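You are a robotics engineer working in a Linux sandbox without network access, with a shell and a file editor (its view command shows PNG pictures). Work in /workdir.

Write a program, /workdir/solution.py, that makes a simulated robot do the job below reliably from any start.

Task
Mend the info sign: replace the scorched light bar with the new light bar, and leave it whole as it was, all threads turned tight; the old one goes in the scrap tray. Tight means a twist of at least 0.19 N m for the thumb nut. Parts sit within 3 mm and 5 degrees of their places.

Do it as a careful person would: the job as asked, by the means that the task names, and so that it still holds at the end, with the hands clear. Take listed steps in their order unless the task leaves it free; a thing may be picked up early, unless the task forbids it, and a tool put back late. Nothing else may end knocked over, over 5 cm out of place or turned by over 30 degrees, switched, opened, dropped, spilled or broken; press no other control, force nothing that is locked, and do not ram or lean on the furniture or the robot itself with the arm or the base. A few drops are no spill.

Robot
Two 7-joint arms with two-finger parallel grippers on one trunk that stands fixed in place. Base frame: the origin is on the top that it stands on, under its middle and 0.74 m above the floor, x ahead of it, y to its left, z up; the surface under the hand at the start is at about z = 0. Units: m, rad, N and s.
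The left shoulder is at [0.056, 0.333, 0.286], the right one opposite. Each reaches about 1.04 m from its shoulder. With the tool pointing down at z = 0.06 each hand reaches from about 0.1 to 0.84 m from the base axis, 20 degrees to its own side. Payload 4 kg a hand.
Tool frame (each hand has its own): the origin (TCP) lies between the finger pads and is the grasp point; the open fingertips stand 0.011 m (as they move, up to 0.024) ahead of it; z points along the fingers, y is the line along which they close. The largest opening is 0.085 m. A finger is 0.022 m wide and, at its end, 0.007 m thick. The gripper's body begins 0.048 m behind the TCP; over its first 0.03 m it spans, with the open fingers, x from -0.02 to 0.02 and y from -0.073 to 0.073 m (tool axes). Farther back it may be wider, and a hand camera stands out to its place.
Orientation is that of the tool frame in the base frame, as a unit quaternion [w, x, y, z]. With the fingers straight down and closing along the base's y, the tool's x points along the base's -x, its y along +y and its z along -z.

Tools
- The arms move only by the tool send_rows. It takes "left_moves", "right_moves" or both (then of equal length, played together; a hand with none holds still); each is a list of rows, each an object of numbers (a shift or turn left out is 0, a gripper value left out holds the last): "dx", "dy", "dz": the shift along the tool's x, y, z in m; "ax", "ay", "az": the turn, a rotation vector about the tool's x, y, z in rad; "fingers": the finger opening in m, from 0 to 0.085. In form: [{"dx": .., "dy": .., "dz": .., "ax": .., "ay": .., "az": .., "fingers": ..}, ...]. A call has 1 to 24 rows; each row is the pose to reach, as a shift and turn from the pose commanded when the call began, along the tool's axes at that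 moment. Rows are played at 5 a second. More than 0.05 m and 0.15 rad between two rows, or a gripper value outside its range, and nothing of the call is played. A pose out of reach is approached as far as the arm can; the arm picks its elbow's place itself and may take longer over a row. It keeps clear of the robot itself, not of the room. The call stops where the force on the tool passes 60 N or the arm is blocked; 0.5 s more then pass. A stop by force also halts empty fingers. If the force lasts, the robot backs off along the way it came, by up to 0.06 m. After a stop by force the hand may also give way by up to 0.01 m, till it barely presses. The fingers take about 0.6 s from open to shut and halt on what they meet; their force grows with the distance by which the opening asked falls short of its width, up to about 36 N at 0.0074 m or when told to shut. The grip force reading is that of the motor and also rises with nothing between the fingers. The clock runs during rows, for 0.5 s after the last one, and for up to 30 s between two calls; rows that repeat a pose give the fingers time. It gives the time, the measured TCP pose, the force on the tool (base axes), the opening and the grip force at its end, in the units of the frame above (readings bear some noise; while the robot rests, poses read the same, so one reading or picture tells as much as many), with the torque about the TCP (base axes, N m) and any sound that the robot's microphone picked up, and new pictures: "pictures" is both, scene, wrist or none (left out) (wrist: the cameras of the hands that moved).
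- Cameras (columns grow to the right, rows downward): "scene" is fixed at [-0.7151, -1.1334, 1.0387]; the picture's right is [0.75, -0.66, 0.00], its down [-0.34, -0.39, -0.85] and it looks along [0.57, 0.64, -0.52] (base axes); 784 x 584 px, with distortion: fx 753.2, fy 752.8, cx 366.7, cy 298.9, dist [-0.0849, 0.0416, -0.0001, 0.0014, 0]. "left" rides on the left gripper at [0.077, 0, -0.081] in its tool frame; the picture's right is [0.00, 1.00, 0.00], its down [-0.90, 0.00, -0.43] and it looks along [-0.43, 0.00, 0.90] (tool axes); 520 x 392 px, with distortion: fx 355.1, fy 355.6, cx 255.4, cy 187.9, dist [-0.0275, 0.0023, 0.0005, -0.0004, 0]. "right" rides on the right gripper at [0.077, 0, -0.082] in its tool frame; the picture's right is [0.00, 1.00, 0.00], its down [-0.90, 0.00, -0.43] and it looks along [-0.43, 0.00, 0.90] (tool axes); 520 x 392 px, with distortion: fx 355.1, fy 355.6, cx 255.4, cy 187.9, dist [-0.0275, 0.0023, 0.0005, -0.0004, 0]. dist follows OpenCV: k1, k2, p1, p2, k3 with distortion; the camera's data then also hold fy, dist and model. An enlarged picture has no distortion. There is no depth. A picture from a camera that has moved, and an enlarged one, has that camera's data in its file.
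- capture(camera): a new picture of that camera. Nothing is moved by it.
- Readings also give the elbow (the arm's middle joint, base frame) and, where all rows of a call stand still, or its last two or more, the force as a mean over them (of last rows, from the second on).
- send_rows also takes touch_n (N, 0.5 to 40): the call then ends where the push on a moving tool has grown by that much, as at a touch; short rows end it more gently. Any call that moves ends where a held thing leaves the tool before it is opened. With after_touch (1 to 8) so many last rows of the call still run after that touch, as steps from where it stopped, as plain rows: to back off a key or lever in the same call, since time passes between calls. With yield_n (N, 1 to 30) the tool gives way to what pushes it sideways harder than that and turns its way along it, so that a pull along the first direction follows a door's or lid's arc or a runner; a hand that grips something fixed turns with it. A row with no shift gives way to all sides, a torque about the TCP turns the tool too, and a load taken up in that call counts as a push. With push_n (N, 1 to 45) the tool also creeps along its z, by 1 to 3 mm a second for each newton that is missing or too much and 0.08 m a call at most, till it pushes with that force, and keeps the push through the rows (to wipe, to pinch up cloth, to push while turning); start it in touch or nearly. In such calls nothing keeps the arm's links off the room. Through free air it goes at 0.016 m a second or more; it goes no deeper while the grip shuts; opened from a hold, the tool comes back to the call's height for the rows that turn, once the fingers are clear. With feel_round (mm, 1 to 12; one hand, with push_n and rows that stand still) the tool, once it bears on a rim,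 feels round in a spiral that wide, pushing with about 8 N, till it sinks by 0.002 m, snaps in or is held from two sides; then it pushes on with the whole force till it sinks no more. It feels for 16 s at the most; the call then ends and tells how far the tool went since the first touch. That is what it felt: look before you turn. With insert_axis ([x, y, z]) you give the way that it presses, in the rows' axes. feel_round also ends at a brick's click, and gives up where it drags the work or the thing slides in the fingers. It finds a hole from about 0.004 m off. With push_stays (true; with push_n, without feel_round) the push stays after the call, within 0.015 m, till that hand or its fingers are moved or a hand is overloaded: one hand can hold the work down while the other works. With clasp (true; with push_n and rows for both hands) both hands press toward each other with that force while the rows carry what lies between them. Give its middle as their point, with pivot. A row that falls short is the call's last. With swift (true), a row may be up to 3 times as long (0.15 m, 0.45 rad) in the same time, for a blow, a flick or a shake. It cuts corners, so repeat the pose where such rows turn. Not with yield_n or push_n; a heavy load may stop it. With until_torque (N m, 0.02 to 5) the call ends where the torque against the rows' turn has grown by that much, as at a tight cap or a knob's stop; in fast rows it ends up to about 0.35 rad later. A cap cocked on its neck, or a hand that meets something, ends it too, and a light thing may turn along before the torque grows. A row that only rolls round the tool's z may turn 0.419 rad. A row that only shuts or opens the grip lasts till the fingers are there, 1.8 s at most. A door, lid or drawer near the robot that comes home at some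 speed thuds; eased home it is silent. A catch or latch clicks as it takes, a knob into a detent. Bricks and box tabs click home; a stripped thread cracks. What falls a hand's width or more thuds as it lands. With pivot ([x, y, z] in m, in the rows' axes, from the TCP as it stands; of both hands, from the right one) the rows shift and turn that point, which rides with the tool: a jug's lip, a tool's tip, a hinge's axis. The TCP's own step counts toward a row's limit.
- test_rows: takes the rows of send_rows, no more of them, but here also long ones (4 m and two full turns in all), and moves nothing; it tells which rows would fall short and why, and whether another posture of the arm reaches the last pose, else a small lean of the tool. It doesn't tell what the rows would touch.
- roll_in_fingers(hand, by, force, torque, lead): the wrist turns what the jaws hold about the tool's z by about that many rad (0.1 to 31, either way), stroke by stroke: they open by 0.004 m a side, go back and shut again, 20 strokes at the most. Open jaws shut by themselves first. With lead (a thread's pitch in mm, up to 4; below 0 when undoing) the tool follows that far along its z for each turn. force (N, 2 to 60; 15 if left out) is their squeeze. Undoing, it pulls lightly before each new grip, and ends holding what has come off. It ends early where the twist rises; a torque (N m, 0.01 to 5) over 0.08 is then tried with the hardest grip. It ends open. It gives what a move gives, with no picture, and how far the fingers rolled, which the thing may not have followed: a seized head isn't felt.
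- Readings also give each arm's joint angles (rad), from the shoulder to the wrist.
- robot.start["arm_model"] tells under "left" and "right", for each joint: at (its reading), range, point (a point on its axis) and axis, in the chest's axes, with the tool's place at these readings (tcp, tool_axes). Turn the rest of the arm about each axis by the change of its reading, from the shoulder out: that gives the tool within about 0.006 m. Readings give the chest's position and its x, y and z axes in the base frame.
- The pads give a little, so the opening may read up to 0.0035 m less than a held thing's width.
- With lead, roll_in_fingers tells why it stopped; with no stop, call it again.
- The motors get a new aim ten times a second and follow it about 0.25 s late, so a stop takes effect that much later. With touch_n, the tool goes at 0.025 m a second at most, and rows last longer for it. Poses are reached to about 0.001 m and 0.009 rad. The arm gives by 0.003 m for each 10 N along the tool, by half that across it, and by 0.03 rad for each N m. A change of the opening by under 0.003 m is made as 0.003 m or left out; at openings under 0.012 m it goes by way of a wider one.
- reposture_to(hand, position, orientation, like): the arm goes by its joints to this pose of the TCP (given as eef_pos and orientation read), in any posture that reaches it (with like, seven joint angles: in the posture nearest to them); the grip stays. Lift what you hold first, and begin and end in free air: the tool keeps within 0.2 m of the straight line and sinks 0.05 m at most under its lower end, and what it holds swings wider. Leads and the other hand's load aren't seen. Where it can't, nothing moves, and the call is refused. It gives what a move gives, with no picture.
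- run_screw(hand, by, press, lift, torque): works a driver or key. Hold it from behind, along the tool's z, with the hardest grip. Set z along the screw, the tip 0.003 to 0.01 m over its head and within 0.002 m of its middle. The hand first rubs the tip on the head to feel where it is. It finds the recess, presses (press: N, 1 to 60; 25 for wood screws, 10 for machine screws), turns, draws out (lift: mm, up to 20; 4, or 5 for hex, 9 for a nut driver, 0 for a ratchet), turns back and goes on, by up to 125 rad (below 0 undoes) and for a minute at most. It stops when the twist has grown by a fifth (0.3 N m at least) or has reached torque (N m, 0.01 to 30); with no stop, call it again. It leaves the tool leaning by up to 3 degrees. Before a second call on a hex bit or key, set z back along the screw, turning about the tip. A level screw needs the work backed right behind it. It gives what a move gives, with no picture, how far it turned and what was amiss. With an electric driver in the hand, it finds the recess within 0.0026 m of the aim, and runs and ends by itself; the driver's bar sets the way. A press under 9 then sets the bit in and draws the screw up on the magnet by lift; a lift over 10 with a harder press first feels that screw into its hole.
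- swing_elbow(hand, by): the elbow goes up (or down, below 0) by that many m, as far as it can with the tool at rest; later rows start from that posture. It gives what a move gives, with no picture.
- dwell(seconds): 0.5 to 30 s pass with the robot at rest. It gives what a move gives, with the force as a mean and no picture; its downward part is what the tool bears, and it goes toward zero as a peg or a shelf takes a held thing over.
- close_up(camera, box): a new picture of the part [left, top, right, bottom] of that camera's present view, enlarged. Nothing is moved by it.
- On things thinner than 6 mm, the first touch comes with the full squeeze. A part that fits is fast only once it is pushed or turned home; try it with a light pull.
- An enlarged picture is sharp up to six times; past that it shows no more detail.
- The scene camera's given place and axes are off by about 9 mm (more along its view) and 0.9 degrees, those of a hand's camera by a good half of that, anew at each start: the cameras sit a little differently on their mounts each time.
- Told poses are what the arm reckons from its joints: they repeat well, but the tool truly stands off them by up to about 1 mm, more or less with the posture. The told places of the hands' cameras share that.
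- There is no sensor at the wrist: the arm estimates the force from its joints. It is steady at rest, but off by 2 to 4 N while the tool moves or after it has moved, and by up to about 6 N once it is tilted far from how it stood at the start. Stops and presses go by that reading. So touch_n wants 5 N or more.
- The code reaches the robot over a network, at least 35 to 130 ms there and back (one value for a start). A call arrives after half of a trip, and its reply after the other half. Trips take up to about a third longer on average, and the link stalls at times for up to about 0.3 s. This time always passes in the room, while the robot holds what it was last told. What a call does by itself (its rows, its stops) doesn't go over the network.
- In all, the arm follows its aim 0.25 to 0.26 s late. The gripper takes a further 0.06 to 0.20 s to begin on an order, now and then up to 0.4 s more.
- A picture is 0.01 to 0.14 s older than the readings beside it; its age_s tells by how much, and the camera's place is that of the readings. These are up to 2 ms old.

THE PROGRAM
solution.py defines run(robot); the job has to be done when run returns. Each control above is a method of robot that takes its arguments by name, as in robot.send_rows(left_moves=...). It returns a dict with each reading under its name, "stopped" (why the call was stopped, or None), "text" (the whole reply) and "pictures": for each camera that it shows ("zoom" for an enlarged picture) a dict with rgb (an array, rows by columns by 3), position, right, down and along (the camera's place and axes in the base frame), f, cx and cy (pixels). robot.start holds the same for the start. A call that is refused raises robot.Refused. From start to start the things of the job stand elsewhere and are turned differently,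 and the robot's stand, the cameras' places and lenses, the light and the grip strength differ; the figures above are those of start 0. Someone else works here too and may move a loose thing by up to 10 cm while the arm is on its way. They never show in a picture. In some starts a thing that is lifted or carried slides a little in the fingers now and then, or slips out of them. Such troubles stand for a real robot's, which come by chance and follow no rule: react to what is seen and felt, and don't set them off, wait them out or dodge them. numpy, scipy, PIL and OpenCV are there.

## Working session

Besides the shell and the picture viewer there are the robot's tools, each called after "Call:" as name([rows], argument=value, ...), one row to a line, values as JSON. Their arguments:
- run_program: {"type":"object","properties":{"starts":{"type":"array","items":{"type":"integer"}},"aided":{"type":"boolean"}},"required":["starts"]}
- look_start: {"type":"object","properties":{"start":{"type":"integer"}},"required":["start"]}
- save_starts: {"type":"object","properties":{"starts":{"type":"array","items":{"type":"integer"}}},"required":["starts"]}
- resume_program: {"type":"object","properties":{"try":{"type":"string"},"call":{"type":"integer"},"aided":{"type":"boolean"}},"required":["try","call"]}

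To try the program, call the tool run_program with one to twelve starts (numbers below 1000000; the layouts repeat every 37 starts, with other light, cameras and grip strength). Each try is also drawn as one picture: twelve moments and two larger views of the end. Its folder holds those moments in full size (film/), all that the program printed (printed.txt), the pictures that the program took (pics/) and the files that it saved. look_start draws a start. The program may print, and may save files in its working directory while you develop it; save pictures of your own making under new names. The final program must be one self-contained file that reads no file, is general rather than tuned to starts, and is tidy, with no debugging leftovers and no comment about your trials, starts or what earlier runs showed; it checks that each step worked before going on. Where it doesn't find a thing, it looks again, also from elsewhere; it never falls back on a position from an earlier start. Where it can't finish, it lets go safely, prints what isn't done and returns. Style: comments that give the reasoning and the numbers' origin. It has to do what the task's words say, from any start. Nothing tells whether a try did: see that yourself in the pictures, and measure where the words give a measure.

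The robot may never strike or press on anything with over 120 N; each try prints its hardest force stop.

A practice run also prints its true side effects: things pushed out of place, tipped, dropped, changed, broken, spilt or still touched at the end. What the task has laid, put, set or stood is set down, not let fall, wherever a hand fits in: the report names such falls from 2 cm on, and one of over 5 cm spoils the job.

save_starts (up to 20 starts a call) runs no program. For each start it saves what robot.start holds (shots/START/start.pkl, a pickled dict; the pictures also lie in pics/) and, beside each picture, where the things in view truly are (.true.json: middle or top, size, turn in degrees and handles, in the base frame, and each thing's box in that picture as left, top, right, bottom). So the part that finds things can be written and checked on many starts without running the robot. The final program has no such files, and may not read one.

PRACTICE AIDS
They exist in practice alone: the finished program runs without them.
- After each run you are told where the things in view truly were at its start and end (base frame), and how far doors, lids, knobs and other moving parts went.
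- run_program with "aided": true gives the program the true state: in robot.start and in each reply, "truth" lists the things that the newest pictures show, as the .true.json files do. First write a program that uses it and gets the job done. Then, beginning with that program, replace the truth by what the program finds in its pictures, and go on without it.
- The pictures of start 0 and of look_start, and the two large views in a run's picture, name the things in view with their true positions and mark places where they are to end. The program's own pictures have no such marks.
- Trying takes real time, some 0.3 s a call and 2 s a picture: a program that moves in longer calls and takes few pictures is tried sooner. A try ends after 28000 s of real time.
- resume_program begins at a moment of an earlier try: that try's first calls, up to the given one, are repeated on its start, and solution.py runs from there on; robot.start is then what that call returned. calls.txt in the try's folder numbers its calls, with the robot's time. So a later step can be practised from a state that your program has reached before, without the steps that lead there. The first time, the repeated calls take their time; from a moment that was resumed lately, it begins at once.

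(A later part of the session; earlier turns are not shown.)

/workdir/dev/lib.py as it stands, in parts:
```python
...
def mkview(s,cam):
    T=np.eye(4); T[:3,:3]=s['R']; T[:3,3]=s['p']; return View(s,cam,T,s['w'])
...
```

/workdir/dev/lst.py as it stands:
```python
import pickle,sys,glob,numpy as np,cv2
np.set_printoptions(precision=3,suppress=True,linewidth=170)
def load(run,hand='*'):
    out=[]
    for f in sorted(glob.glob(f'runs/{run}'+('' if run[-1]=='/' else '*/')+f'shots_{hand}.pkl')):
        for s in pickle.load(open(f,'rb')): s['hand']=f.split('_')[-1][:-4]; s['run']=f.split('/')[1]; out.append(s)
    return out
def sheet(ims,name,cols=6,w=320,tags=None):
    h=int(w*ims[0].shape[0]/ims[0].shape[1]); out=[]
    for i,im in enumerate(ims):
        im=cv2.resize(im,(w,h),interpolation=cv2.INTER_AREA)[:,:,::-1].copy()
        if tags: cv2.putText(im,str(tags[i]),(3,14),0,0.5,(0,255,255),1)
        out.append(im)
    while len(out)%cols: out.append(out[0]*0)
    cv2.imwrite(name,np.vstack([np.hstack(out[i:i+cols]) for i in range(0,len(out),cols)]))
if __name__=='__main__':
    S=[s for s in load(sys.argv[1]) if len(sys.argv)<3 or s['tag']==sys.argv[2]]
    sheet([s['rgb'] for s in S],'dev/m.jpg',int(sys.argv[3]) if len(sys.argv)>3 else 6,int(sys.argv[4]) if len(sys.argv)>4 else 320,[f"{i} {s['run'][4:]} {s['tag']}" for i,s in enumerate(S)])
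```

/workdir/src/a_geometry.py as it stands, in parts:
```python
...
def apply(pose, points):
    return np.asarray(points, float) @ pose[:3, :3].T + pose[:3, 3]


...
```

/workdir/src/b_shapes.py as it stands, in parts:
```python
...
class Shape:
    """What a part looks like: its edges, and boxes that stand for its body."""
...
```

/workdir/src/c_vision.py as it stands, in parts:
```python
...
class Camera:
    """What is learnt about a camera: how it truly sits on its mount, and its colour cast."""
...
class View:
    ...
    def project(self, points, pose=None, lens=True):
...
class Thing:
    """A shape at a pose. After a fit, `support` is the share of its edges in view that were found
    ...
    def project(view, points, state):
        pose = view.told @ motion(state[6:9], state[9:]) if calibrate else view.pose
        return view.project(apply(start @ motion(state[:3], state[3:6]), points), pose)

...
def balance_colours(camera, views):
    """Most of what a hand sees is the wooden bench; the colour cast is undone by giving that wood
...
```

View /workdir/dev/m.jpg

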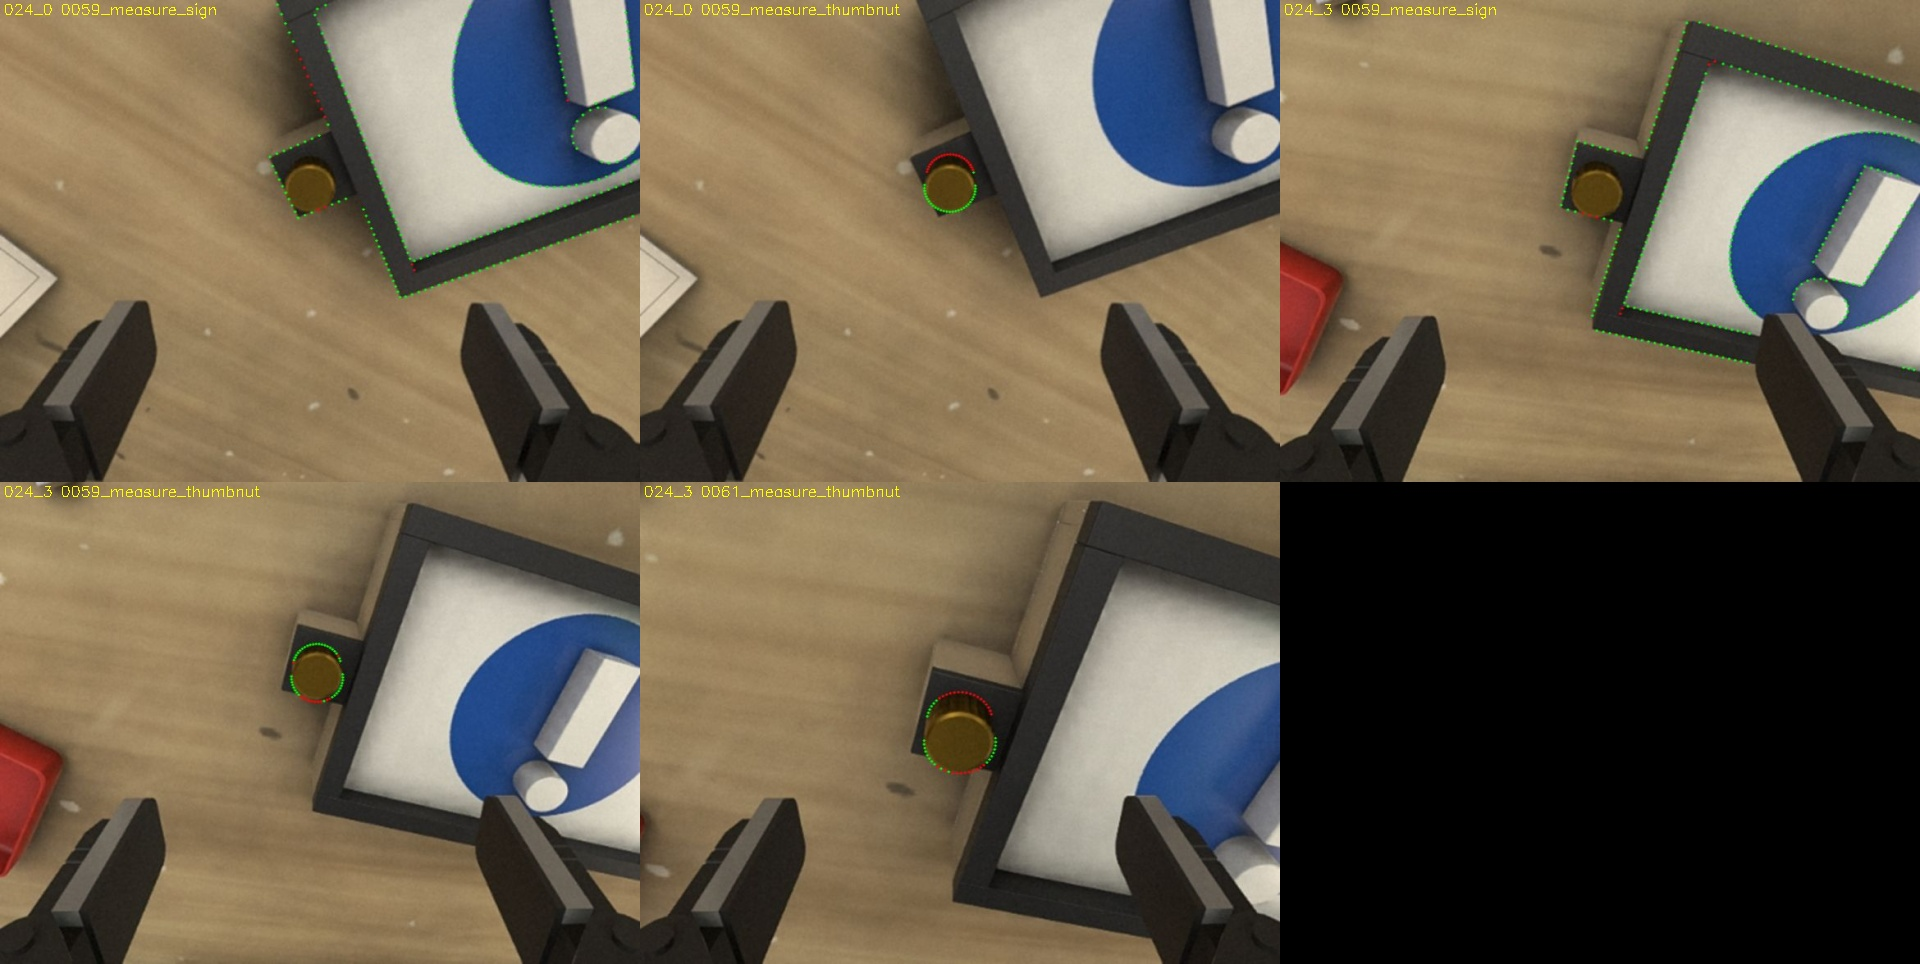

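```bash
cd /workdir; ls runs/024_start3/pics | tail -4; cat > dev/rec.py <<'E'
from lib import *
import pickle
np.set_printoptions(precision=2,suppress=True,linewidth=200)
def records(run):
    f=open(f'/workdir/runs/{run}/rec.pkl','rb'); V={}; F=[]
    while True:
        try: r=pickle.load(f)
        except Exception: break
        if r[0]=='view': V[r[1]]=(r[2],r[3],len(V))
        else: F.append(dict(r[3],tag=r[1],name=r[2],run=run,V=V))
    return V,F
def getview(run,V,n,mount=None,gain=None):
    hand,d,k=V[n]; files=[f for f in sorted(glob.glob(f'/workdir/runs/{run}/pics/*.png')) if '/000_' not in f]; f=files[k]; assert hand in f,(f,hand)
    cam=Camera()
    if mount is not None: cam.mount=mount; cam.gain=gain
    T=d['told']; pic=dict(rgb=cv2.imread(f)[:,:,::-1],right=T[:3,0],down=T[:3,1],along=T[:3,2],position=T[:3,3],f=d['focal'][0],fy=d['focal'][1],cx=d['centre'][0],cy=d['centre'][1],dist=d['dist'])
    v=View(pic,cam,d['tool'],d['opening']); v.truth=d['truth']; v.n=n; return v
def fitviews(f): return [getview(f['run'],f['V'],n,f['mount'],f['gain']) for n in f['views']]
def others(f):
    return [Thing(Shape([np.zeros((0,8))],b),p) for b,p in f['others']]
E
cat > dev/t5.py <<'E'
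from rec import *
crops=[]
for run in ('024_start0','024_start3'):
    V,F=records(run)
    for f in F:
        if 'nut' in f['name']:
            v=fitviews(f)[-1]; crops.append((v.rgb*v.camera.gain,v.project(apply(f['pose'],(0,0,0.008)))))
B=load('011'); cam=Camera(); vs=[mkview(B[i],cam) for i in (0,2,3,4,5)]; balance_colours(cam,vs)
for v,c in zip(vs,[(259,255),(259,158),(259,255),(259,255),(256,158)]): crops.append((v.rgb*cam.gain,np.array(c)))
rows=[[],[],[]]
for im,c in crops:
    p=cv2.getRectSubPix(im,(100,100),tuple(map(float,c))); r,g,b=cv2.split(p)
    for row,x in zip(rows,(p,np.dstack([(r-1.6*b)+0.4]*3),np.dstack([(r-b)/(r+b+0.05)]*3))): row.append(np.clip(cv2.resize(x,None,fx=2.4,fy=2.4,interpolation=cv2.INTER_CUBIC)*255,0,255).astype(np.uint8))
cv2.imwrite('dev/m.jpg',np.vstack([np.hstack(r) for r in rows])[:,:,::-1])
E
python dev/t5.py
```

```text
082_left.json
082_left.png
084_left.json
084_left.png
```

View /workdir/dev/m.jpg

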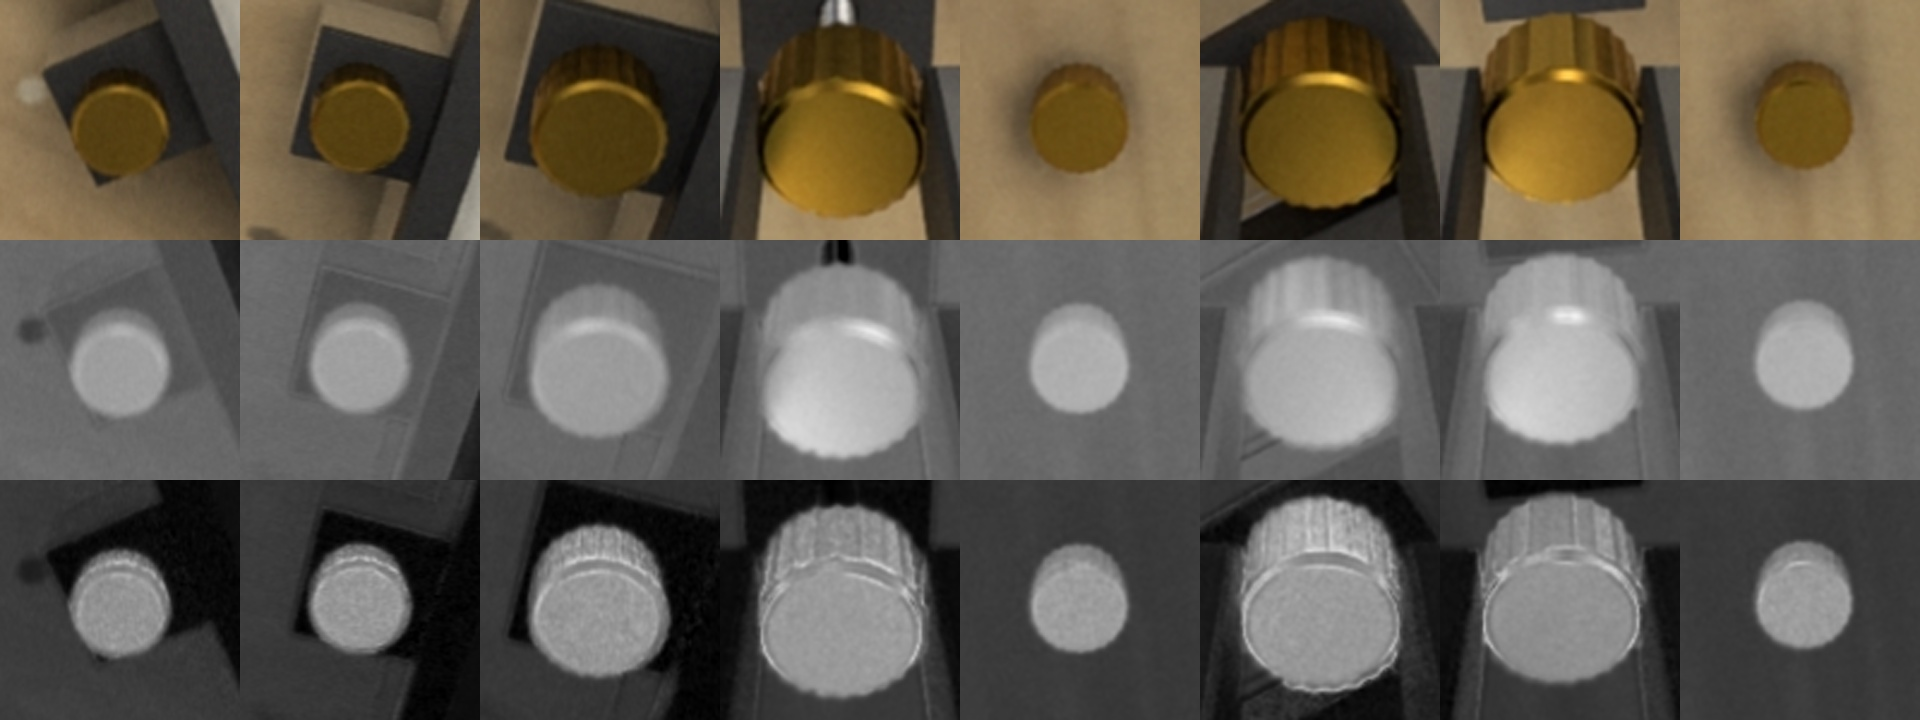

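```bash
cd /workdir; ls runs/024_start3/pics/*.png | tr '\n' ' ' | sed 's/runs.024_start3.pics.//g'; cat runs/024_start3/calls.txt | grep capture | tr '\n' ' '
```

```text
000_left.png 000_right.png 000_scene.png 006_left.png 009_left.png 012_left.png 015_left.png 019_right.png 022_right.png 025_right.png 028_right.png 033_right.png 037_right.png 039_right.png 042_right.png 046_right.png 049_right.png 056_left.png 058_left.png 061_left.png 065_left.png 067_left.png 070_left.png 074_right.png 078_left.png 082_left.png 084_left.png 5 8.1 s capture 7 13.4 s capture 9 18.8 s capture 11 24.1 s capture 14 32.1 s capture 16 37.5 s capture 18 42.9 s capture 20 48.2 s capture 23 65.3 s capture 26 74.5 s capture 28 77.7 s capture 30 84.2 s capture 33 94.2 s capture 35 97.6 s capture 39 116.2 s capture 41 119.4 s capture 43 125.1 s capture 46 134.6 s capture 48 138.0 s capture 50 144.7 s capture 53 154.4 s capture 56 165.5 s capture 59 178.0 s capture 61 179.1 s capture 
```

```bash
cd /workdir && ls && wc -l src/* dev/*.py && cat src/a_geometry.py src/b_shapes.py
```

```text
dev
pics
runs
shots
solution.py
src
start0
    65 src/a_geometry.py
   128 src/b_shapes.py
   274 src/c_vision.py
   272 src/d_arm.py
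   670 src/e_job.py
    12 dev/build.py
    51 dev/dims.py
    29 dev/dims2.py
    72 dev/fake.py
   107 dev/hooks.py
    24 dev/lib.py
    18 dev/lst.py
    13 dev/mont.py
     4 dev/ov.py
    27 dev/plan.py
    20 dev/rec.py
    18 dev/survey.py
    13 dev/t1.py
    25 dev/t2.py
     5 dev/t3.py
    11 dev/t4.py
    14 dev/t5.py
    22 dev/x1.py
    21 dev/x10.py
    20 dev/x11.py
    17 dev/x12.py
    14 dev/x13.py
    14 dev/x14.py
     8 dev/x15.py
    14 dev/x16.py
    29 dev/x17.py
    17 dev/x2.py
    18 dev/x3.py
    17 dev/x4.py
    19 dev/x5.py
    28 dev/x6.py
    26 dev/x7.py
    11 dev/x8.py
    21 dev/x9.py
   110 dev/xlib.py
  2298 total
import functools
import itertools

import cv2
import numpy as np
from scipy.spatial.transform import Rotation

MM = 0.001
DEG = np.pi / 180
UP = np.array([0.0, 0.0, 1.0])


# ---------------------------------------------------------------- geometry
# A pose is a 4 x 4 matrix; lengths are in m, in the base frame unless said otherwise.

def motion(shift=(0, 0, 0), turn=(0, 0, 0)):
    pose = np.eye(4)
    pose[:3, :3] = cv2.Rodrigues(np.array(turn, float))[0]
    pose[:3, 3] = shift
    return pose


def level(x, y, z=0.0, yaw=0.0):
    return motion((x, y, z), (0, 0, yaw))


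def inverse(pose):
    back = np.eye(4)
    back[:3, :3] = pose[:3, :3].T
    back[:3, 3] = -pose[:3, :3].T @ pose[:3, 3]
    return back


def apply(pose, points):
    return np.asarray(points, float) @ pose[:3, :3].T + pose[:3, 3]


def shifted(pose, by):
    return motion(by) @ pose


def raised(pose, height):
    return shifted(pose, height * UP)


def step_between(start, end):
    """Shift and rotation vector that lead from one pose to another, in the first one's axes."""
    step = inverse(start) @ end
    return np.r_[step[:3, 3], Rotation.from_matrix(step[:3, :3]).as_rotvec()]


def yaw_of(pose):
    return np.arctan2(pose[1, 0] - pose[0, 1], pose[0, 0] + pose[1, 1])


def tilt_of(pose):
    return np.arccos(np.clip(pose[2, 2], -1, 1))


def wrap(angle):
    return (angle + np.pi) % (2 * np.pi) - np.pi


def length(vector):
    return np.linalg.norm(vector, axis=-1)


# ---------------------------------------------------------------- the parts
# Sizes were measured in the hand cameras' pictures. A part's origin lies under its middle, at
# the height of its underside; x runs along its length, and the dot of the "i" is towards +y.

RED, GREEN, BLUE, WARMTH, REDNESS = range(5)    # the channels in which edges are sought

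RIM_Z = 0.040           # top of the housing's rim and lugs: the frame lies here
FACE_Z = 0.036          # the face lies in a recess, flush with the rim
SLOT_Z = 0.005          # the bars lie on the housing's floor
SLOT_YS = (-0.046, 0.0, 0.046)
STUD_X, STUD_TOP = 0.145, 0.054
EAR = 0.005             # thickness of the frame's ears, on which the nuts bear
RAIL_Y, RAIL_WIDTH, RAIL_TOP = 0.0785, 0.013, 0.013
NUT_RADIUS, NUT_HEIGHT = 0.0125, 0.016
BAR = np.array([0.18, 0.018, 0.015])
LED_XS = (np.arange(8) - 3.5) * 0.022
TRAY_FLOOR, TRAY_TOP = 0.004, 0.028
SHEET_WIDTH, SHEET_TOP, SHEET_LEAN, SHEET_FOOT = 0.42, 0.265, 0.135, 0.195


def rectangle(half_x, half_y, x=0.0, y=0.0):
    return np.array([(-1, -1), (1, -1), (1, 1), (-1, 1), (-1, -1)]) * (half_x, half_y) + (x, y)


def circle(radius, x=0.0, y=0.0):
    angles = np.linspace(0, 2 * np.pi, 73)
    return radius * np.c_[np.cos(angles), np.sin(angles)] + (x, y)


def outline(path, low, high, channel, sign, gap=0.004):
    """Points along an edge: x, y, outward normal, heights of the wall's foot and top, the channel
    that shows the edge, and whether the inside (left of the path) is higher (+1) or lower in it."""
    path = np.asarray(path, float)
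    legs = np.diff(path, axis=0)
    marks = np.r_[0, np.cumsum(length(legs))]
    count = max(1, round(marks[-1] / gap))
    along = (np.arange(count) + 0.5) * marks[-1] / count
    leg = np.searchsorted(marks, along) - 1
    way = legs[leg] / length(legs[leg])[:, None]
    points = path[leg] + way * (along - marks[leg])[:, None]
    return np.c_[points, way[:, 1], -way[:, 0], np.tile((low, high, channel, sign), (count, 1))]


def both_ends(edges):
    return np.r_[edges, edges * (-1, -1, -1, -1, 1, 1, 1, 1)]


def box(half_x, half_y, low, high, x=0.0, y=0.0):
    return [(x - half_x, y - half_y, low), (x + half_x, y + half_y, high)]


class Shape:
    """What a part looks like: its edges, and boxes that stand for its body."""

    def __init__(self, edges, boxes):
        self.edges = np.vstack(edges)
        self.boxes = np.array(boxes, float).reshape(-1, 2, 3)

    def at(self, pose):
        """The same shape at a level pose, in which it is turned little or end for end."""
        edges, turn = self.edges.copy(), level(0, 0, 0, yaw_of(pose))[:2, :2]
        edges[:, :2] = edges[:, :2] @ turn.T + pose[:2, 3]
        edges[:, 2:4] = edges[:, 2:4] @ turn.T
        edges[:, 4:6] += pose[2, 3]
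        return Shape([edges], np.sort(self.boxes * (*np.sign(np.diag(turn)), 1), 1) + pose[:3, 3])

    def corners(self):
        return np.array([corner for low, high in self.boxes for corner in itertools.product(*zip(low, high))])

    def __add__(self, other):
        return Shape([self.edges, other.edges], np.r_[self.boxes, other.boxes])


# The frame's corners are bevelled, which shortens its walls by about 0.4 mm at either end.
FRAME = Shape(
    [outline(rectangle(0.1119, 0.0719)[::-1], 0.0005, 0.0127, RED, -1),
     both_ends(outline([(0.125, 0.022), (0.125, 0.085), (-0.125, 0.085), (-0.125, 0.022)],
                       0.0005, 0.0127, RED, -1)),
     both_ends(outline([(0.130, -0.018), (0.160, -0.018), (0.160, 0.018), (0.130, 0.018)],
                       0.0005, 0.0048, RED, -1))],
    [box(0.125, 0.0065, 0, RAIL_TOP, y=y) for y in (-RAIL_Y, RAIL_Y)]
    + [box(0.0065, 0.085, 0, RAIL_TOP, x=x) for x in (-0.1185, 0.1185)]
    + [box(0.0175, 0.018, 0, EAR, x=x) for x in (-0.1425, 0.1425)])
FACE = Shape(
    [outline(circle(0.064), 0.004, 0.004, RED, -1),
     outline(rectangle(0.0108, 0.0298, y=-0.015), 0.004, 0.0215, RED, 1),
     outline(circle(0.0119, y=0.036), 0.004, 0.0215, RED, 1)],
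    [box(0.1215, 0.0815, 0, 0.004), box(0.011, 0.030, 0.004, 0.0215, y=-0.015),
     box(0.009, 0.009, 0.004, 0.0215, y=0.036)])
NUT = Shape([outline(circle(NUT_RADIUS), 0, NUT_HEIGHT, WARMTH, 1, gap=0.0015)],
            [box(0.009, 0.009, 0, NUT_HEIGHT)])
SIGN = FRAME.at(level(0, 0, RIM_Z)) + FACE.at(level(0, 0, FACE_Z))
# The housing's bright walls mirror the bench, so its outline is always that of its top.
HOUSING = Shape(
    [both_ends(outline([(0.125, 0.022), (0.125, 0.085), (-0.125, 0.085), (-0.125, 0.022)],
                       RIM_Z, RIM_Z, WARMTH, -1)),
     both_ends(outline([(0.130, -0.018), (0.1596, -0.018), (0.1596, 0.018), (0.130, 0.018)],
                       0.0396, 0.0396, WARMTH, -1))],
    [box(0.003, 0.085, 0, RIM_Z, x=x) for x in (-0.122, 0.122)]
    + [box(0.125, 0.003, 0, RIM_Z, y=y) for y in (-0.082, 0.082)]
    + [box(0.017, 0.018, 0, 0.0396, x=x) for x in (-0.1425, 0.1425)])
CRADLES = Shape(
    [both_ends(outline([(0.070, -0.0126), (0.0936, -0.0126), (0.0936, 0.0126), (0.070, 0.0126),
                        (0.070, 0.0096), (0.0906, 0.0096), (0.0906, -0.0096), (0.070, -0.0096),
                        (0.070, -0.0126)], 0, 0.0075, RED, -1, gap=0.002))],
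    [box(0.011, 0.0015, 0, 0.007, x=x, y=y) for x in (-0.082, 0.082) for y in (-0.0111, 0.0111)]
    + [box(0.0015, 0.0126, 0, 0.007, x=x) for x in (-0.0921, 0.0921)])
LEDS = Shape([outline(rectangle(0.0036, 0.0037, x=x), BAR[2], BAR[2], BLUE, -1, gap=0.0036)
              for x in LED_XS], [box(*BAR[:2] / 2, 0, BAR[2])])
BAR_BODY = Shape([outline(rectangle(*BAR[:2] / 2), 0, BAR[2], WARMTH, -1)], LEDS.boxes)
NEW_BAR = BAR_BODY + LEDS
# Away from the burn, the scorched bar's dead diodes stand out dark.
OLD_BAR = Shape([BAR_BODY.edges] + [outline(rectangle(0.0036, 0.0037, x=x), BAR[2], BAR[2], RED, -1, gap=0.0018)
                                    for x in LED_XS[[0, 1, -2, -1]]], LEDS.boxes)
TRAY = Shape([both_ends(outline(side, 0, TRAY_TOP, REDNESS, 1, gap=0.005))
              for side in ([(-0.11, -0.055), (0.11, -0.055)], [(0.12, -0.045), (0.12, 0.045)])],
             [box(0.0015, 0.055, 0, TRAY_TOP, x=x) for x in (-0.1185, 0.1185)]
             + [box(0.12, 0.0015, 0, TRAY_TOP, y=y) for y in (-0.0535, 0.0535)])
# The leaflet is an A3 sheet that leans back towards +y; its origin is the middle of its foot.
LEAFLET = Shape(
    [outline([(-SHEET_WIDTH / 2, 0), (SHEET_WIDTH / 2, 0)], 0, 0, BLUE, 1, gap=0.01),
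     outline([(SHEET_WIDTH / 2, SHEET_LEAN), (-SHEET_WIDTH / 2, SHEET_LEAN)], SHEET_TOP, SHEET_TOP,
             BLUE, 1, gap=0.01)]
    + [outline([(side * SHEET_WIDTH / 2, share * SHEET_LEAN + side * y) for y in (-MM, MM)],
               share * SHEET_TOP, share * SHEET_TOP, BLUE, 1)
       for side in (-1, 1) for share in np.linspace(0.02, 0.98, 25)], [])
```

```bash
cd /workdir && cat src/c_vision.py
```

```text
# ---------------------------------------------------------------- seeing

class Camera:
    """What is learnt about a camera: how it truly sits on its mount, and its colour cast."""

    def __init__(self):
        self.mount = np.eye(4)
        self.gain = np.ones(3, np.float32)


def finger_reach(opening):
    """How far the fingertips stand ahead of the TCP (the linkage swings them on an arc)."""
    return np.interp(opening, (0.025, 0.05, 0.085), (0.024, 0.021, 0.011))


class View:
    def __init__(self, picture, camera, tool=None, opening=0.0):
        self.camera, self.tool = camera, tool
        self.told = np.eye(4)
        self.told[:3] = np.transpose([picture[key] for key in ("right", "down", "along", "position")])
        self.focal = np.array([picture["f"], picture.get("fy", picture["f"])])
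        self.centre = np.array([picture["cx"], picture["cy"]])
        self.dist = np.r_[picture.get("dist", []), np.zeros(4)][:4]
        self.rgb = np.asarray(picture["rgb"], np.float32) / 255
        self.size = np.array(self.rgb.shape[1::-1])
        self.opening = opening
        self.refresh()

    def refresh(self):
        """Works out what depends on the camera's calibration."""
        self.pose = self.told @ self.camera.mount
        red, green, blue = cv2.split(cv2.GaussianBlur(self.rgb * self.camera.gain, (0, 0), 0.7))
        self.channels = np.array([red, green, blue, (red - blue) / (red + blue + 0.05),
                                  (red - green) / (red + green + 0.05)])
        self.clear = np.ones(self.rgb.shape[:2], np.uint8)
        if self.tool is not None:
            self.mask_fingers()

    def mask_fingers(self):
        tip, inner = finger_reach(self.opening), self.opening / 2
        pad = [(x, y, z) for x in (-0.012, 0.012) for y in (inner - 0.001, inner + 0.009)
               for z in (tip + 0.001, tip - 0.04)]
        pad += [(x, inner + 0.016, tip - 0.010) for x in (-0.012, 0.012)]
        pad += [(x, inner + 0.022, tip - 0.040) for x in (-0.014, 0.014)]
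        link = [(x, y, z) for x in (-0.02, 0.02) for y, z in (
            (inner, tip - 0.036), (inner + 0.022, tip - 0.036), (0.5 * inner + 0.05, -0.045),
            (0.002, -0.055), (0.07, -0.06))]
        for corners, side in itertools.product((pad, link), (1, -1)):
            pixels = self.project(apply(self.tool, np.multiply(corners, (1, side, 1))), lens=False)
            cv2.fillConvexPoly(self.clear, cv2.convexHull(pixels.astype(np.int32)), 0)

    def project(self, points, pose=None, lens=True):
        local = apply(inverse(self.pose if pose is None else pose), points)
        flat = local[..., :2] / np.maximum(local[..., 2:], 0.005)
        if lens:
            k1, k2, p1, p2 = self.dist
            x, y = flat[..., 0], flat[..., 1]
            r2 = np.minimum(x * x + y * y, 2.0)
            flat = flat * (1 + k1 * r2 + k2 * r2 * r2)[..., None] + np.stack(
                [2 * p1 * x * y + p2 * (r2 + 2 * x * x), p1 * (r2 + 2 * y * y) + 2 * p2 * x * y], -1)
        return flat * self.focal + self.centre

    def shows(self, pixels, border=1):
        inside = np.all((pixels > border) & (pixels < self.size - 1 - border), -1)
        column, row = np.moveaxis(np.clip(pixels, 0, self.size - 1).astype(int), -1, 0)
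        return inside & (self.clear[row, column] > 0)

    def sample(self, channel, pixels):
        return cv2.remap(self.channels[channel], pixels.astype(np.float32), None, cv2.INTER_LINEAR,
                         borderMode=cv2.BORDER_REPLICATE)


class Thing:
    """A shape at a pose. After a fit, `support` is the share of its edges in view that were found
    where that pose puts them, and `seen` is the number of those edge points."""

    def __init__(self, shape, pose, name=""):
        self.shape, self.pose, self.name = shape, pose, name
        self.support, self.seen = 0.0, 0
        self.rest = 0.0      # the height at which it lies level; None if that isn't known
        self.lost = False

    def gaps(self, points):
        """The distance from each point to its body."""
        local = apply(inverse(self.pose), points)
        return np.min([length(local - np.clip(local, low, high)) for low, high in self.shape.boxes], 0)

    def hides(self, eye, points):
        """Which lines from the eye to the points pass through its body."""
        back = inverse(self.pose)
        start = apply(back, eye)
        ray = apply(back, points) - start
        shrunk = self.shape.boxes + np.array([[0.4 * MM], [-0.4 * MM]])
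        ends = (shrunk - start)[:, :, None] / np.where(abs(ray) < 1e-9, 1e-9, ray)
        enter, leave = ends.min(1).max(-1), ends.max(1).min(-1)
        return np.any((enter < leave) & (enter < 1) & (leave > 0), 0)


def visible_edges(view, thing, others):
    """A thing's outline in a view: points in its own frame, their pixels, the outward normals in
    the picture, channels and signs. A wall that faces the camera is bounded by its foot, one that
    faces away by its top."""
    edges = thing.shape.edges
    eye = apply(inverse(thing.pose), view.pose[:3, 3])
    facing = np.sum((eye[:2] - edges[:, :2]) * edges[:, 2:4], 1) > 0
    points = np.c_[edges[:, :2], np.where(facing, edges[:, 4], edges[:, 5])]
    world = apply(thing.pose, points)
    pixels = view.project(world)
    keep = view.shows(pixels, 3)
    for body in [thing, *others]:
        keep[keep] = ~body.hides(view.pose[:3, 3], world[keep])
    edges, points, pixels = edges[keep], points[keep], pixels[keep]
    along = view.project(apply(thing.pose, points + MM * np.c_[-edges[:, 3], edges[:, 2], 0 * pixels[:, 0]]))
    along -= pixels
    normals = np.c_[-along[:, 1], along[:, 0]] / length(along)[:, None]
    return points, pixels, normals, edges[:, 6].astype(int), edges[:, 7]


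def find_edges(view, pixels, normals, channels, signs, reach):
    """How far out along each normal the strongest edge of the right sign lies (pixels), and its
    steepness (change per pixel)."""
    steps = np.arange(-reach - 1.5, reach + 1.6, 0.5)
    line = pixels[:, None] + normals[:, None] * steps[:, None]
    values = np.zeros(line.shape[:2], np.float32)
    for channel in np.unique(channels):
        values[channels == channel] = view.sample(channel, line[channels == channel])
    slope = (values[:, :-4] + values[:, 1:-3] - values[:, 3:-1] - values[:, 4:]) * signs[:, None] / 3
    slope *= view.shows(line[:, :-4]) & view.shows(line[:, 4:])
    steps = steps[2:-2]
    peak = (slope[:, 1:-1] >= slope[:, :-2]) & (slope[:, 1:-1] > slope[:, 2:])
    best = np.argmax(peak * slope[:, 1:-1] * (1 - 0.5 * (steps[1:-1] / reach) ** 2), 1)
    rows = np.arange(len(best))
    before, top, after = (slope[rows, best + k] for k in range(3))
    between = 0.25 * (before - after) / np.minimum(before - 2 * top + after, -1e-6)
    bloom = 0.17 * signs * (channels <= BLUE)    # blur moves an edge towards its dark side
    return steps[best + 1] + np.clip(between, -0.25, 0.25) - bloom, top * peak[rows, best]


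FAINT = 0.012       # the least steepness that counts as an edge: about three times the grain's
LYING = np.array([50 * MM, 50 * MM, 1 * MM, 0.2 * DEG, 0.2 * DEG, 30 * DEG])
LOOSE = np.array([50 * MM, 50 * MM, 20 * MM, 10 * DEG, 10 * DEG, 30 * DEG])
MOUNT = np.array([5 * MM] * 3 + [0.6 * DEG] * 3)    # the stated error of a hand camera's place


def fit(thing, views, spread=LYING, reach=12, others=(), calibrate=False):
    """Moves a thing until its edges lie on those in the views (robust Gauss-Newton, with the search
    narrowing from `reach` pixels). `spread` is how far it may plausibly be from its present pose,
    in its own axes. With `calibrate`, the mount of the views' camera is solved for as well."""
    start, camera = thing.pose, views[0].camera
    spread = np.r_[spread, MOUNT] if calibrate else spread
    state = np.zeros(len(spread))
    if calibrate:
        state[6:] = step_between(np.eye(4), camera.mount)

    def project(view, points, state):
        pose = view.told @ motion(state[6:9], state[9:]) if calibrate else view.pose
        return view.project(apply(start @ motion(state[:3], state[3:6]), points), pose)

    for reach in [*np.geomspace(reach, 2, 2 + int(2 * np.log2(reach / 2))), 2]:
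        slopes, misses, trusts = [np.zeros((0, len(state)))], [[]], [[]]
        for view in views:
            points, pixels, normals, channels, signs = visible_edges(view, thing, others)
            if len(points):
                miss, steepness = find_edges(view, pixels, normals, channels, signs, round(reach))
                slopes.append(np.transpose([
                    np.sum((project(view, points, state + nudge) - pixels) * normals, 1) / 1e-5
                    for nudge in 1e-5 * np.eye(len(state))]))
                misses.append(miss)
                trusts.append((steepness > FAINT) * np.minimum(steepness / (4 * FAINT), 1))
        slopes, misses, trusts = np.vstack(slopes), np.hstack(misses), np.hstack(trusts)
        change = np.zeros(len(state))
        for scale in np.geomspace(reach, max(reach / 6, 0.4), 6):
            # Neighbouring points share their errors, so each counts as good to 1 pixel only.
            weights = trusts / (1 + ((misses - slopes @ change) / scale) ** 2) ** 2
            change = np.linalg.solve(slopes.T * weights @ slopes + np.diag(spread ** -2.0),
                                     slopes.T * weights @ misses - state / spread ** 2)
        state += change
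        thing.pose = start @ motion(state[:3], state[3:6])
        if calibrate:
            camera.mount = motion(state[6:9], state[9:])
            for view in views:
                view.pose = view.told @ camera.mount
    thing.seen = int(np.sum((trusts > 0) & (abs(misses - slopes @ change) < 1.2)))
    thing.support = thing.seen / max(len(misses), 1)
    return thing


class Plan:
    """A map of part of the bench seen from straight above; rows run along y, columns along x."""

    def __init__(self, low, high, cell):
        self.low, self.high, self.cell = np.array(low, float), high, cell
        self.xy = np.stack(np.meshgrid(*[np.arange(a, b, cell) for a, b in zip(low, high)]), -1)

    @classmethod
    def round(cls, point, reach):
        return cls(point[:2] - reach, point[:2] + reach, 0.003)

    def points(self, height=0.0):
        return np.dstack([self.xy, np.full(self.xy.shape[:2], height)])

    def pixels(self, view, height):
        return view.project(self.points(height))

    def at(self, layer, points):
        """A layer's values under some points; nothing is known beyond the map."""
        cells = np.round((np.asarray(points)[..., :2] - self.low) / self.cell).astype(int)
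        within = np.clip(cells, 0, np.array(layer.shape[::-1]) - 1)
        return layer[within[..., 1], within[..., 0]] * np.all(cells == within, -1)

    def slopes(self, views, channel, height):
        """The direction of edges at that height, averaged over the views: what lies at another
        height shifts from view to view and fades."""
        total, count = 0, 0
        for view in views:
            pixels = self.pixels(view, height)
            shown = cv2.erode(view.shows(pixels).astype(np.uint8), np.ones((5, 5)))[..., None]
            picture = cv2.GaussianBlur(view.sample(channel, pixels), (0, 0), 1.0)
            slope = np.dstack(np.gradient(picture)[::-1])
            total = total + shown * slope / (length(slope)[..., None] + 1.5 * FAINT)
            count = count + shown
        return cv2.GaussianBlur((total / np.maximum(count, 1)).astype(np.float32), (0, 0), 0.8)


def search(shape, views, plan, height=0.0, turn=2 * np.pi, most=4):
    """The level poses on a plan at which a shape's outline best agrees with the edges in the views,
    best first. `turn` is the angle after which the shape looks the same again."""
    edges = shape.edges
    layers = np.c_[edges[:, 6], np.round(edges[:, 5] / 0.03)]
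    groups = [edges[np.all(layers == layer, 1)] for layer in np.unique(layers, axis=0)]
    fields = [plan.slopes(views, int(group[0, 6]), height + group[:, 4:6].mean()) for group in groups]
    half = int(length(edges[:, :2]).max() / plan.cell) + 2
    fields = [np.pad(field, ((half, half), (half, half), (0, 0))) for field in fields]
    yaws = np.linspace(0, turn, int(turn * half / 2.5) + 1, endpoint=False)
    best, best_yaw = np.full(plan.xy.shape[:2], -1.0), np.zeros(plan.xy.shape[:2])
    for yaw in yaws:
        rotation, score = level(0, 0, 0, yaw)[:2, :2].T, 0
        for group, field in zip(groups, fields):
            columns, rows = np.round(group[:, :2] @ rotation / plan.cell).astype(int).T + half
            pattern = np.zeros((2 * half + 1, 2 * half + 1, 2), np.float32)
            np.add.at(pattern, (rows, columns), -group[:, 7:] * group[:, 2:4] @ rotation / len(edges))
            score = score + cv2.matchTemplate(field, pattern, cv2.TM_CCORR)
        best_yaw[score > best] = yaw
        best = np.maximum(best, score)
    poses = []
    for _ in range(most):
        peak = np.unravel_index(np.argmax(best), best.shape)
        poses.append(level(*plan.xy[peak], height, best_yaw[peak]))
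        best[length(plan.xy - plan.xy[peak]) < 0.8 * half * plan.cell] = -1
    return poses


def balance_colours(camera, views):
    """Most of what a hand sees is the wooden bench; the colour cast is undone by giving that wood
    the colour it has in neutral light."""
    colours = np.vstack([view.rgb[view.clear > 0][::7] for view in views])
    warm = colours[colours[:, 0] > 1.2 * colours[:, 2]]
    camera.gain = (np.array([0.60, 0.51, 0.37]) / np.median(warm, 0)).astype(np.float32)
    for view in views:
        view.refresh()


def bare_bench(views, plan):
    """Where most of the views that show a spot show wood."""
    votes = np.zeros(plan.xy.shape[:2])
    for view in views:
        pixels = plan.pixels(view, 0.0)
        red, warmth, redness = (view.sample(channel, pixels) for channel in (RED, WARMTH, REDNESS))
        grain = np.sqrt(np.maximum(cv2.blur(red * red, (5, 5)) - cv2.blur(red, (5, 5)) ** 2, 0)) / (red + 0.05)
        wood = (abs(warmth - 0.23) < 0.1) & (abs(redness - 0.078) < 0.035) & (red > 0.25) & (grain < 0.1)
        votes += view.shows(pixels) * np.where(wood, 1.01, -1)
    return votes > 0
```

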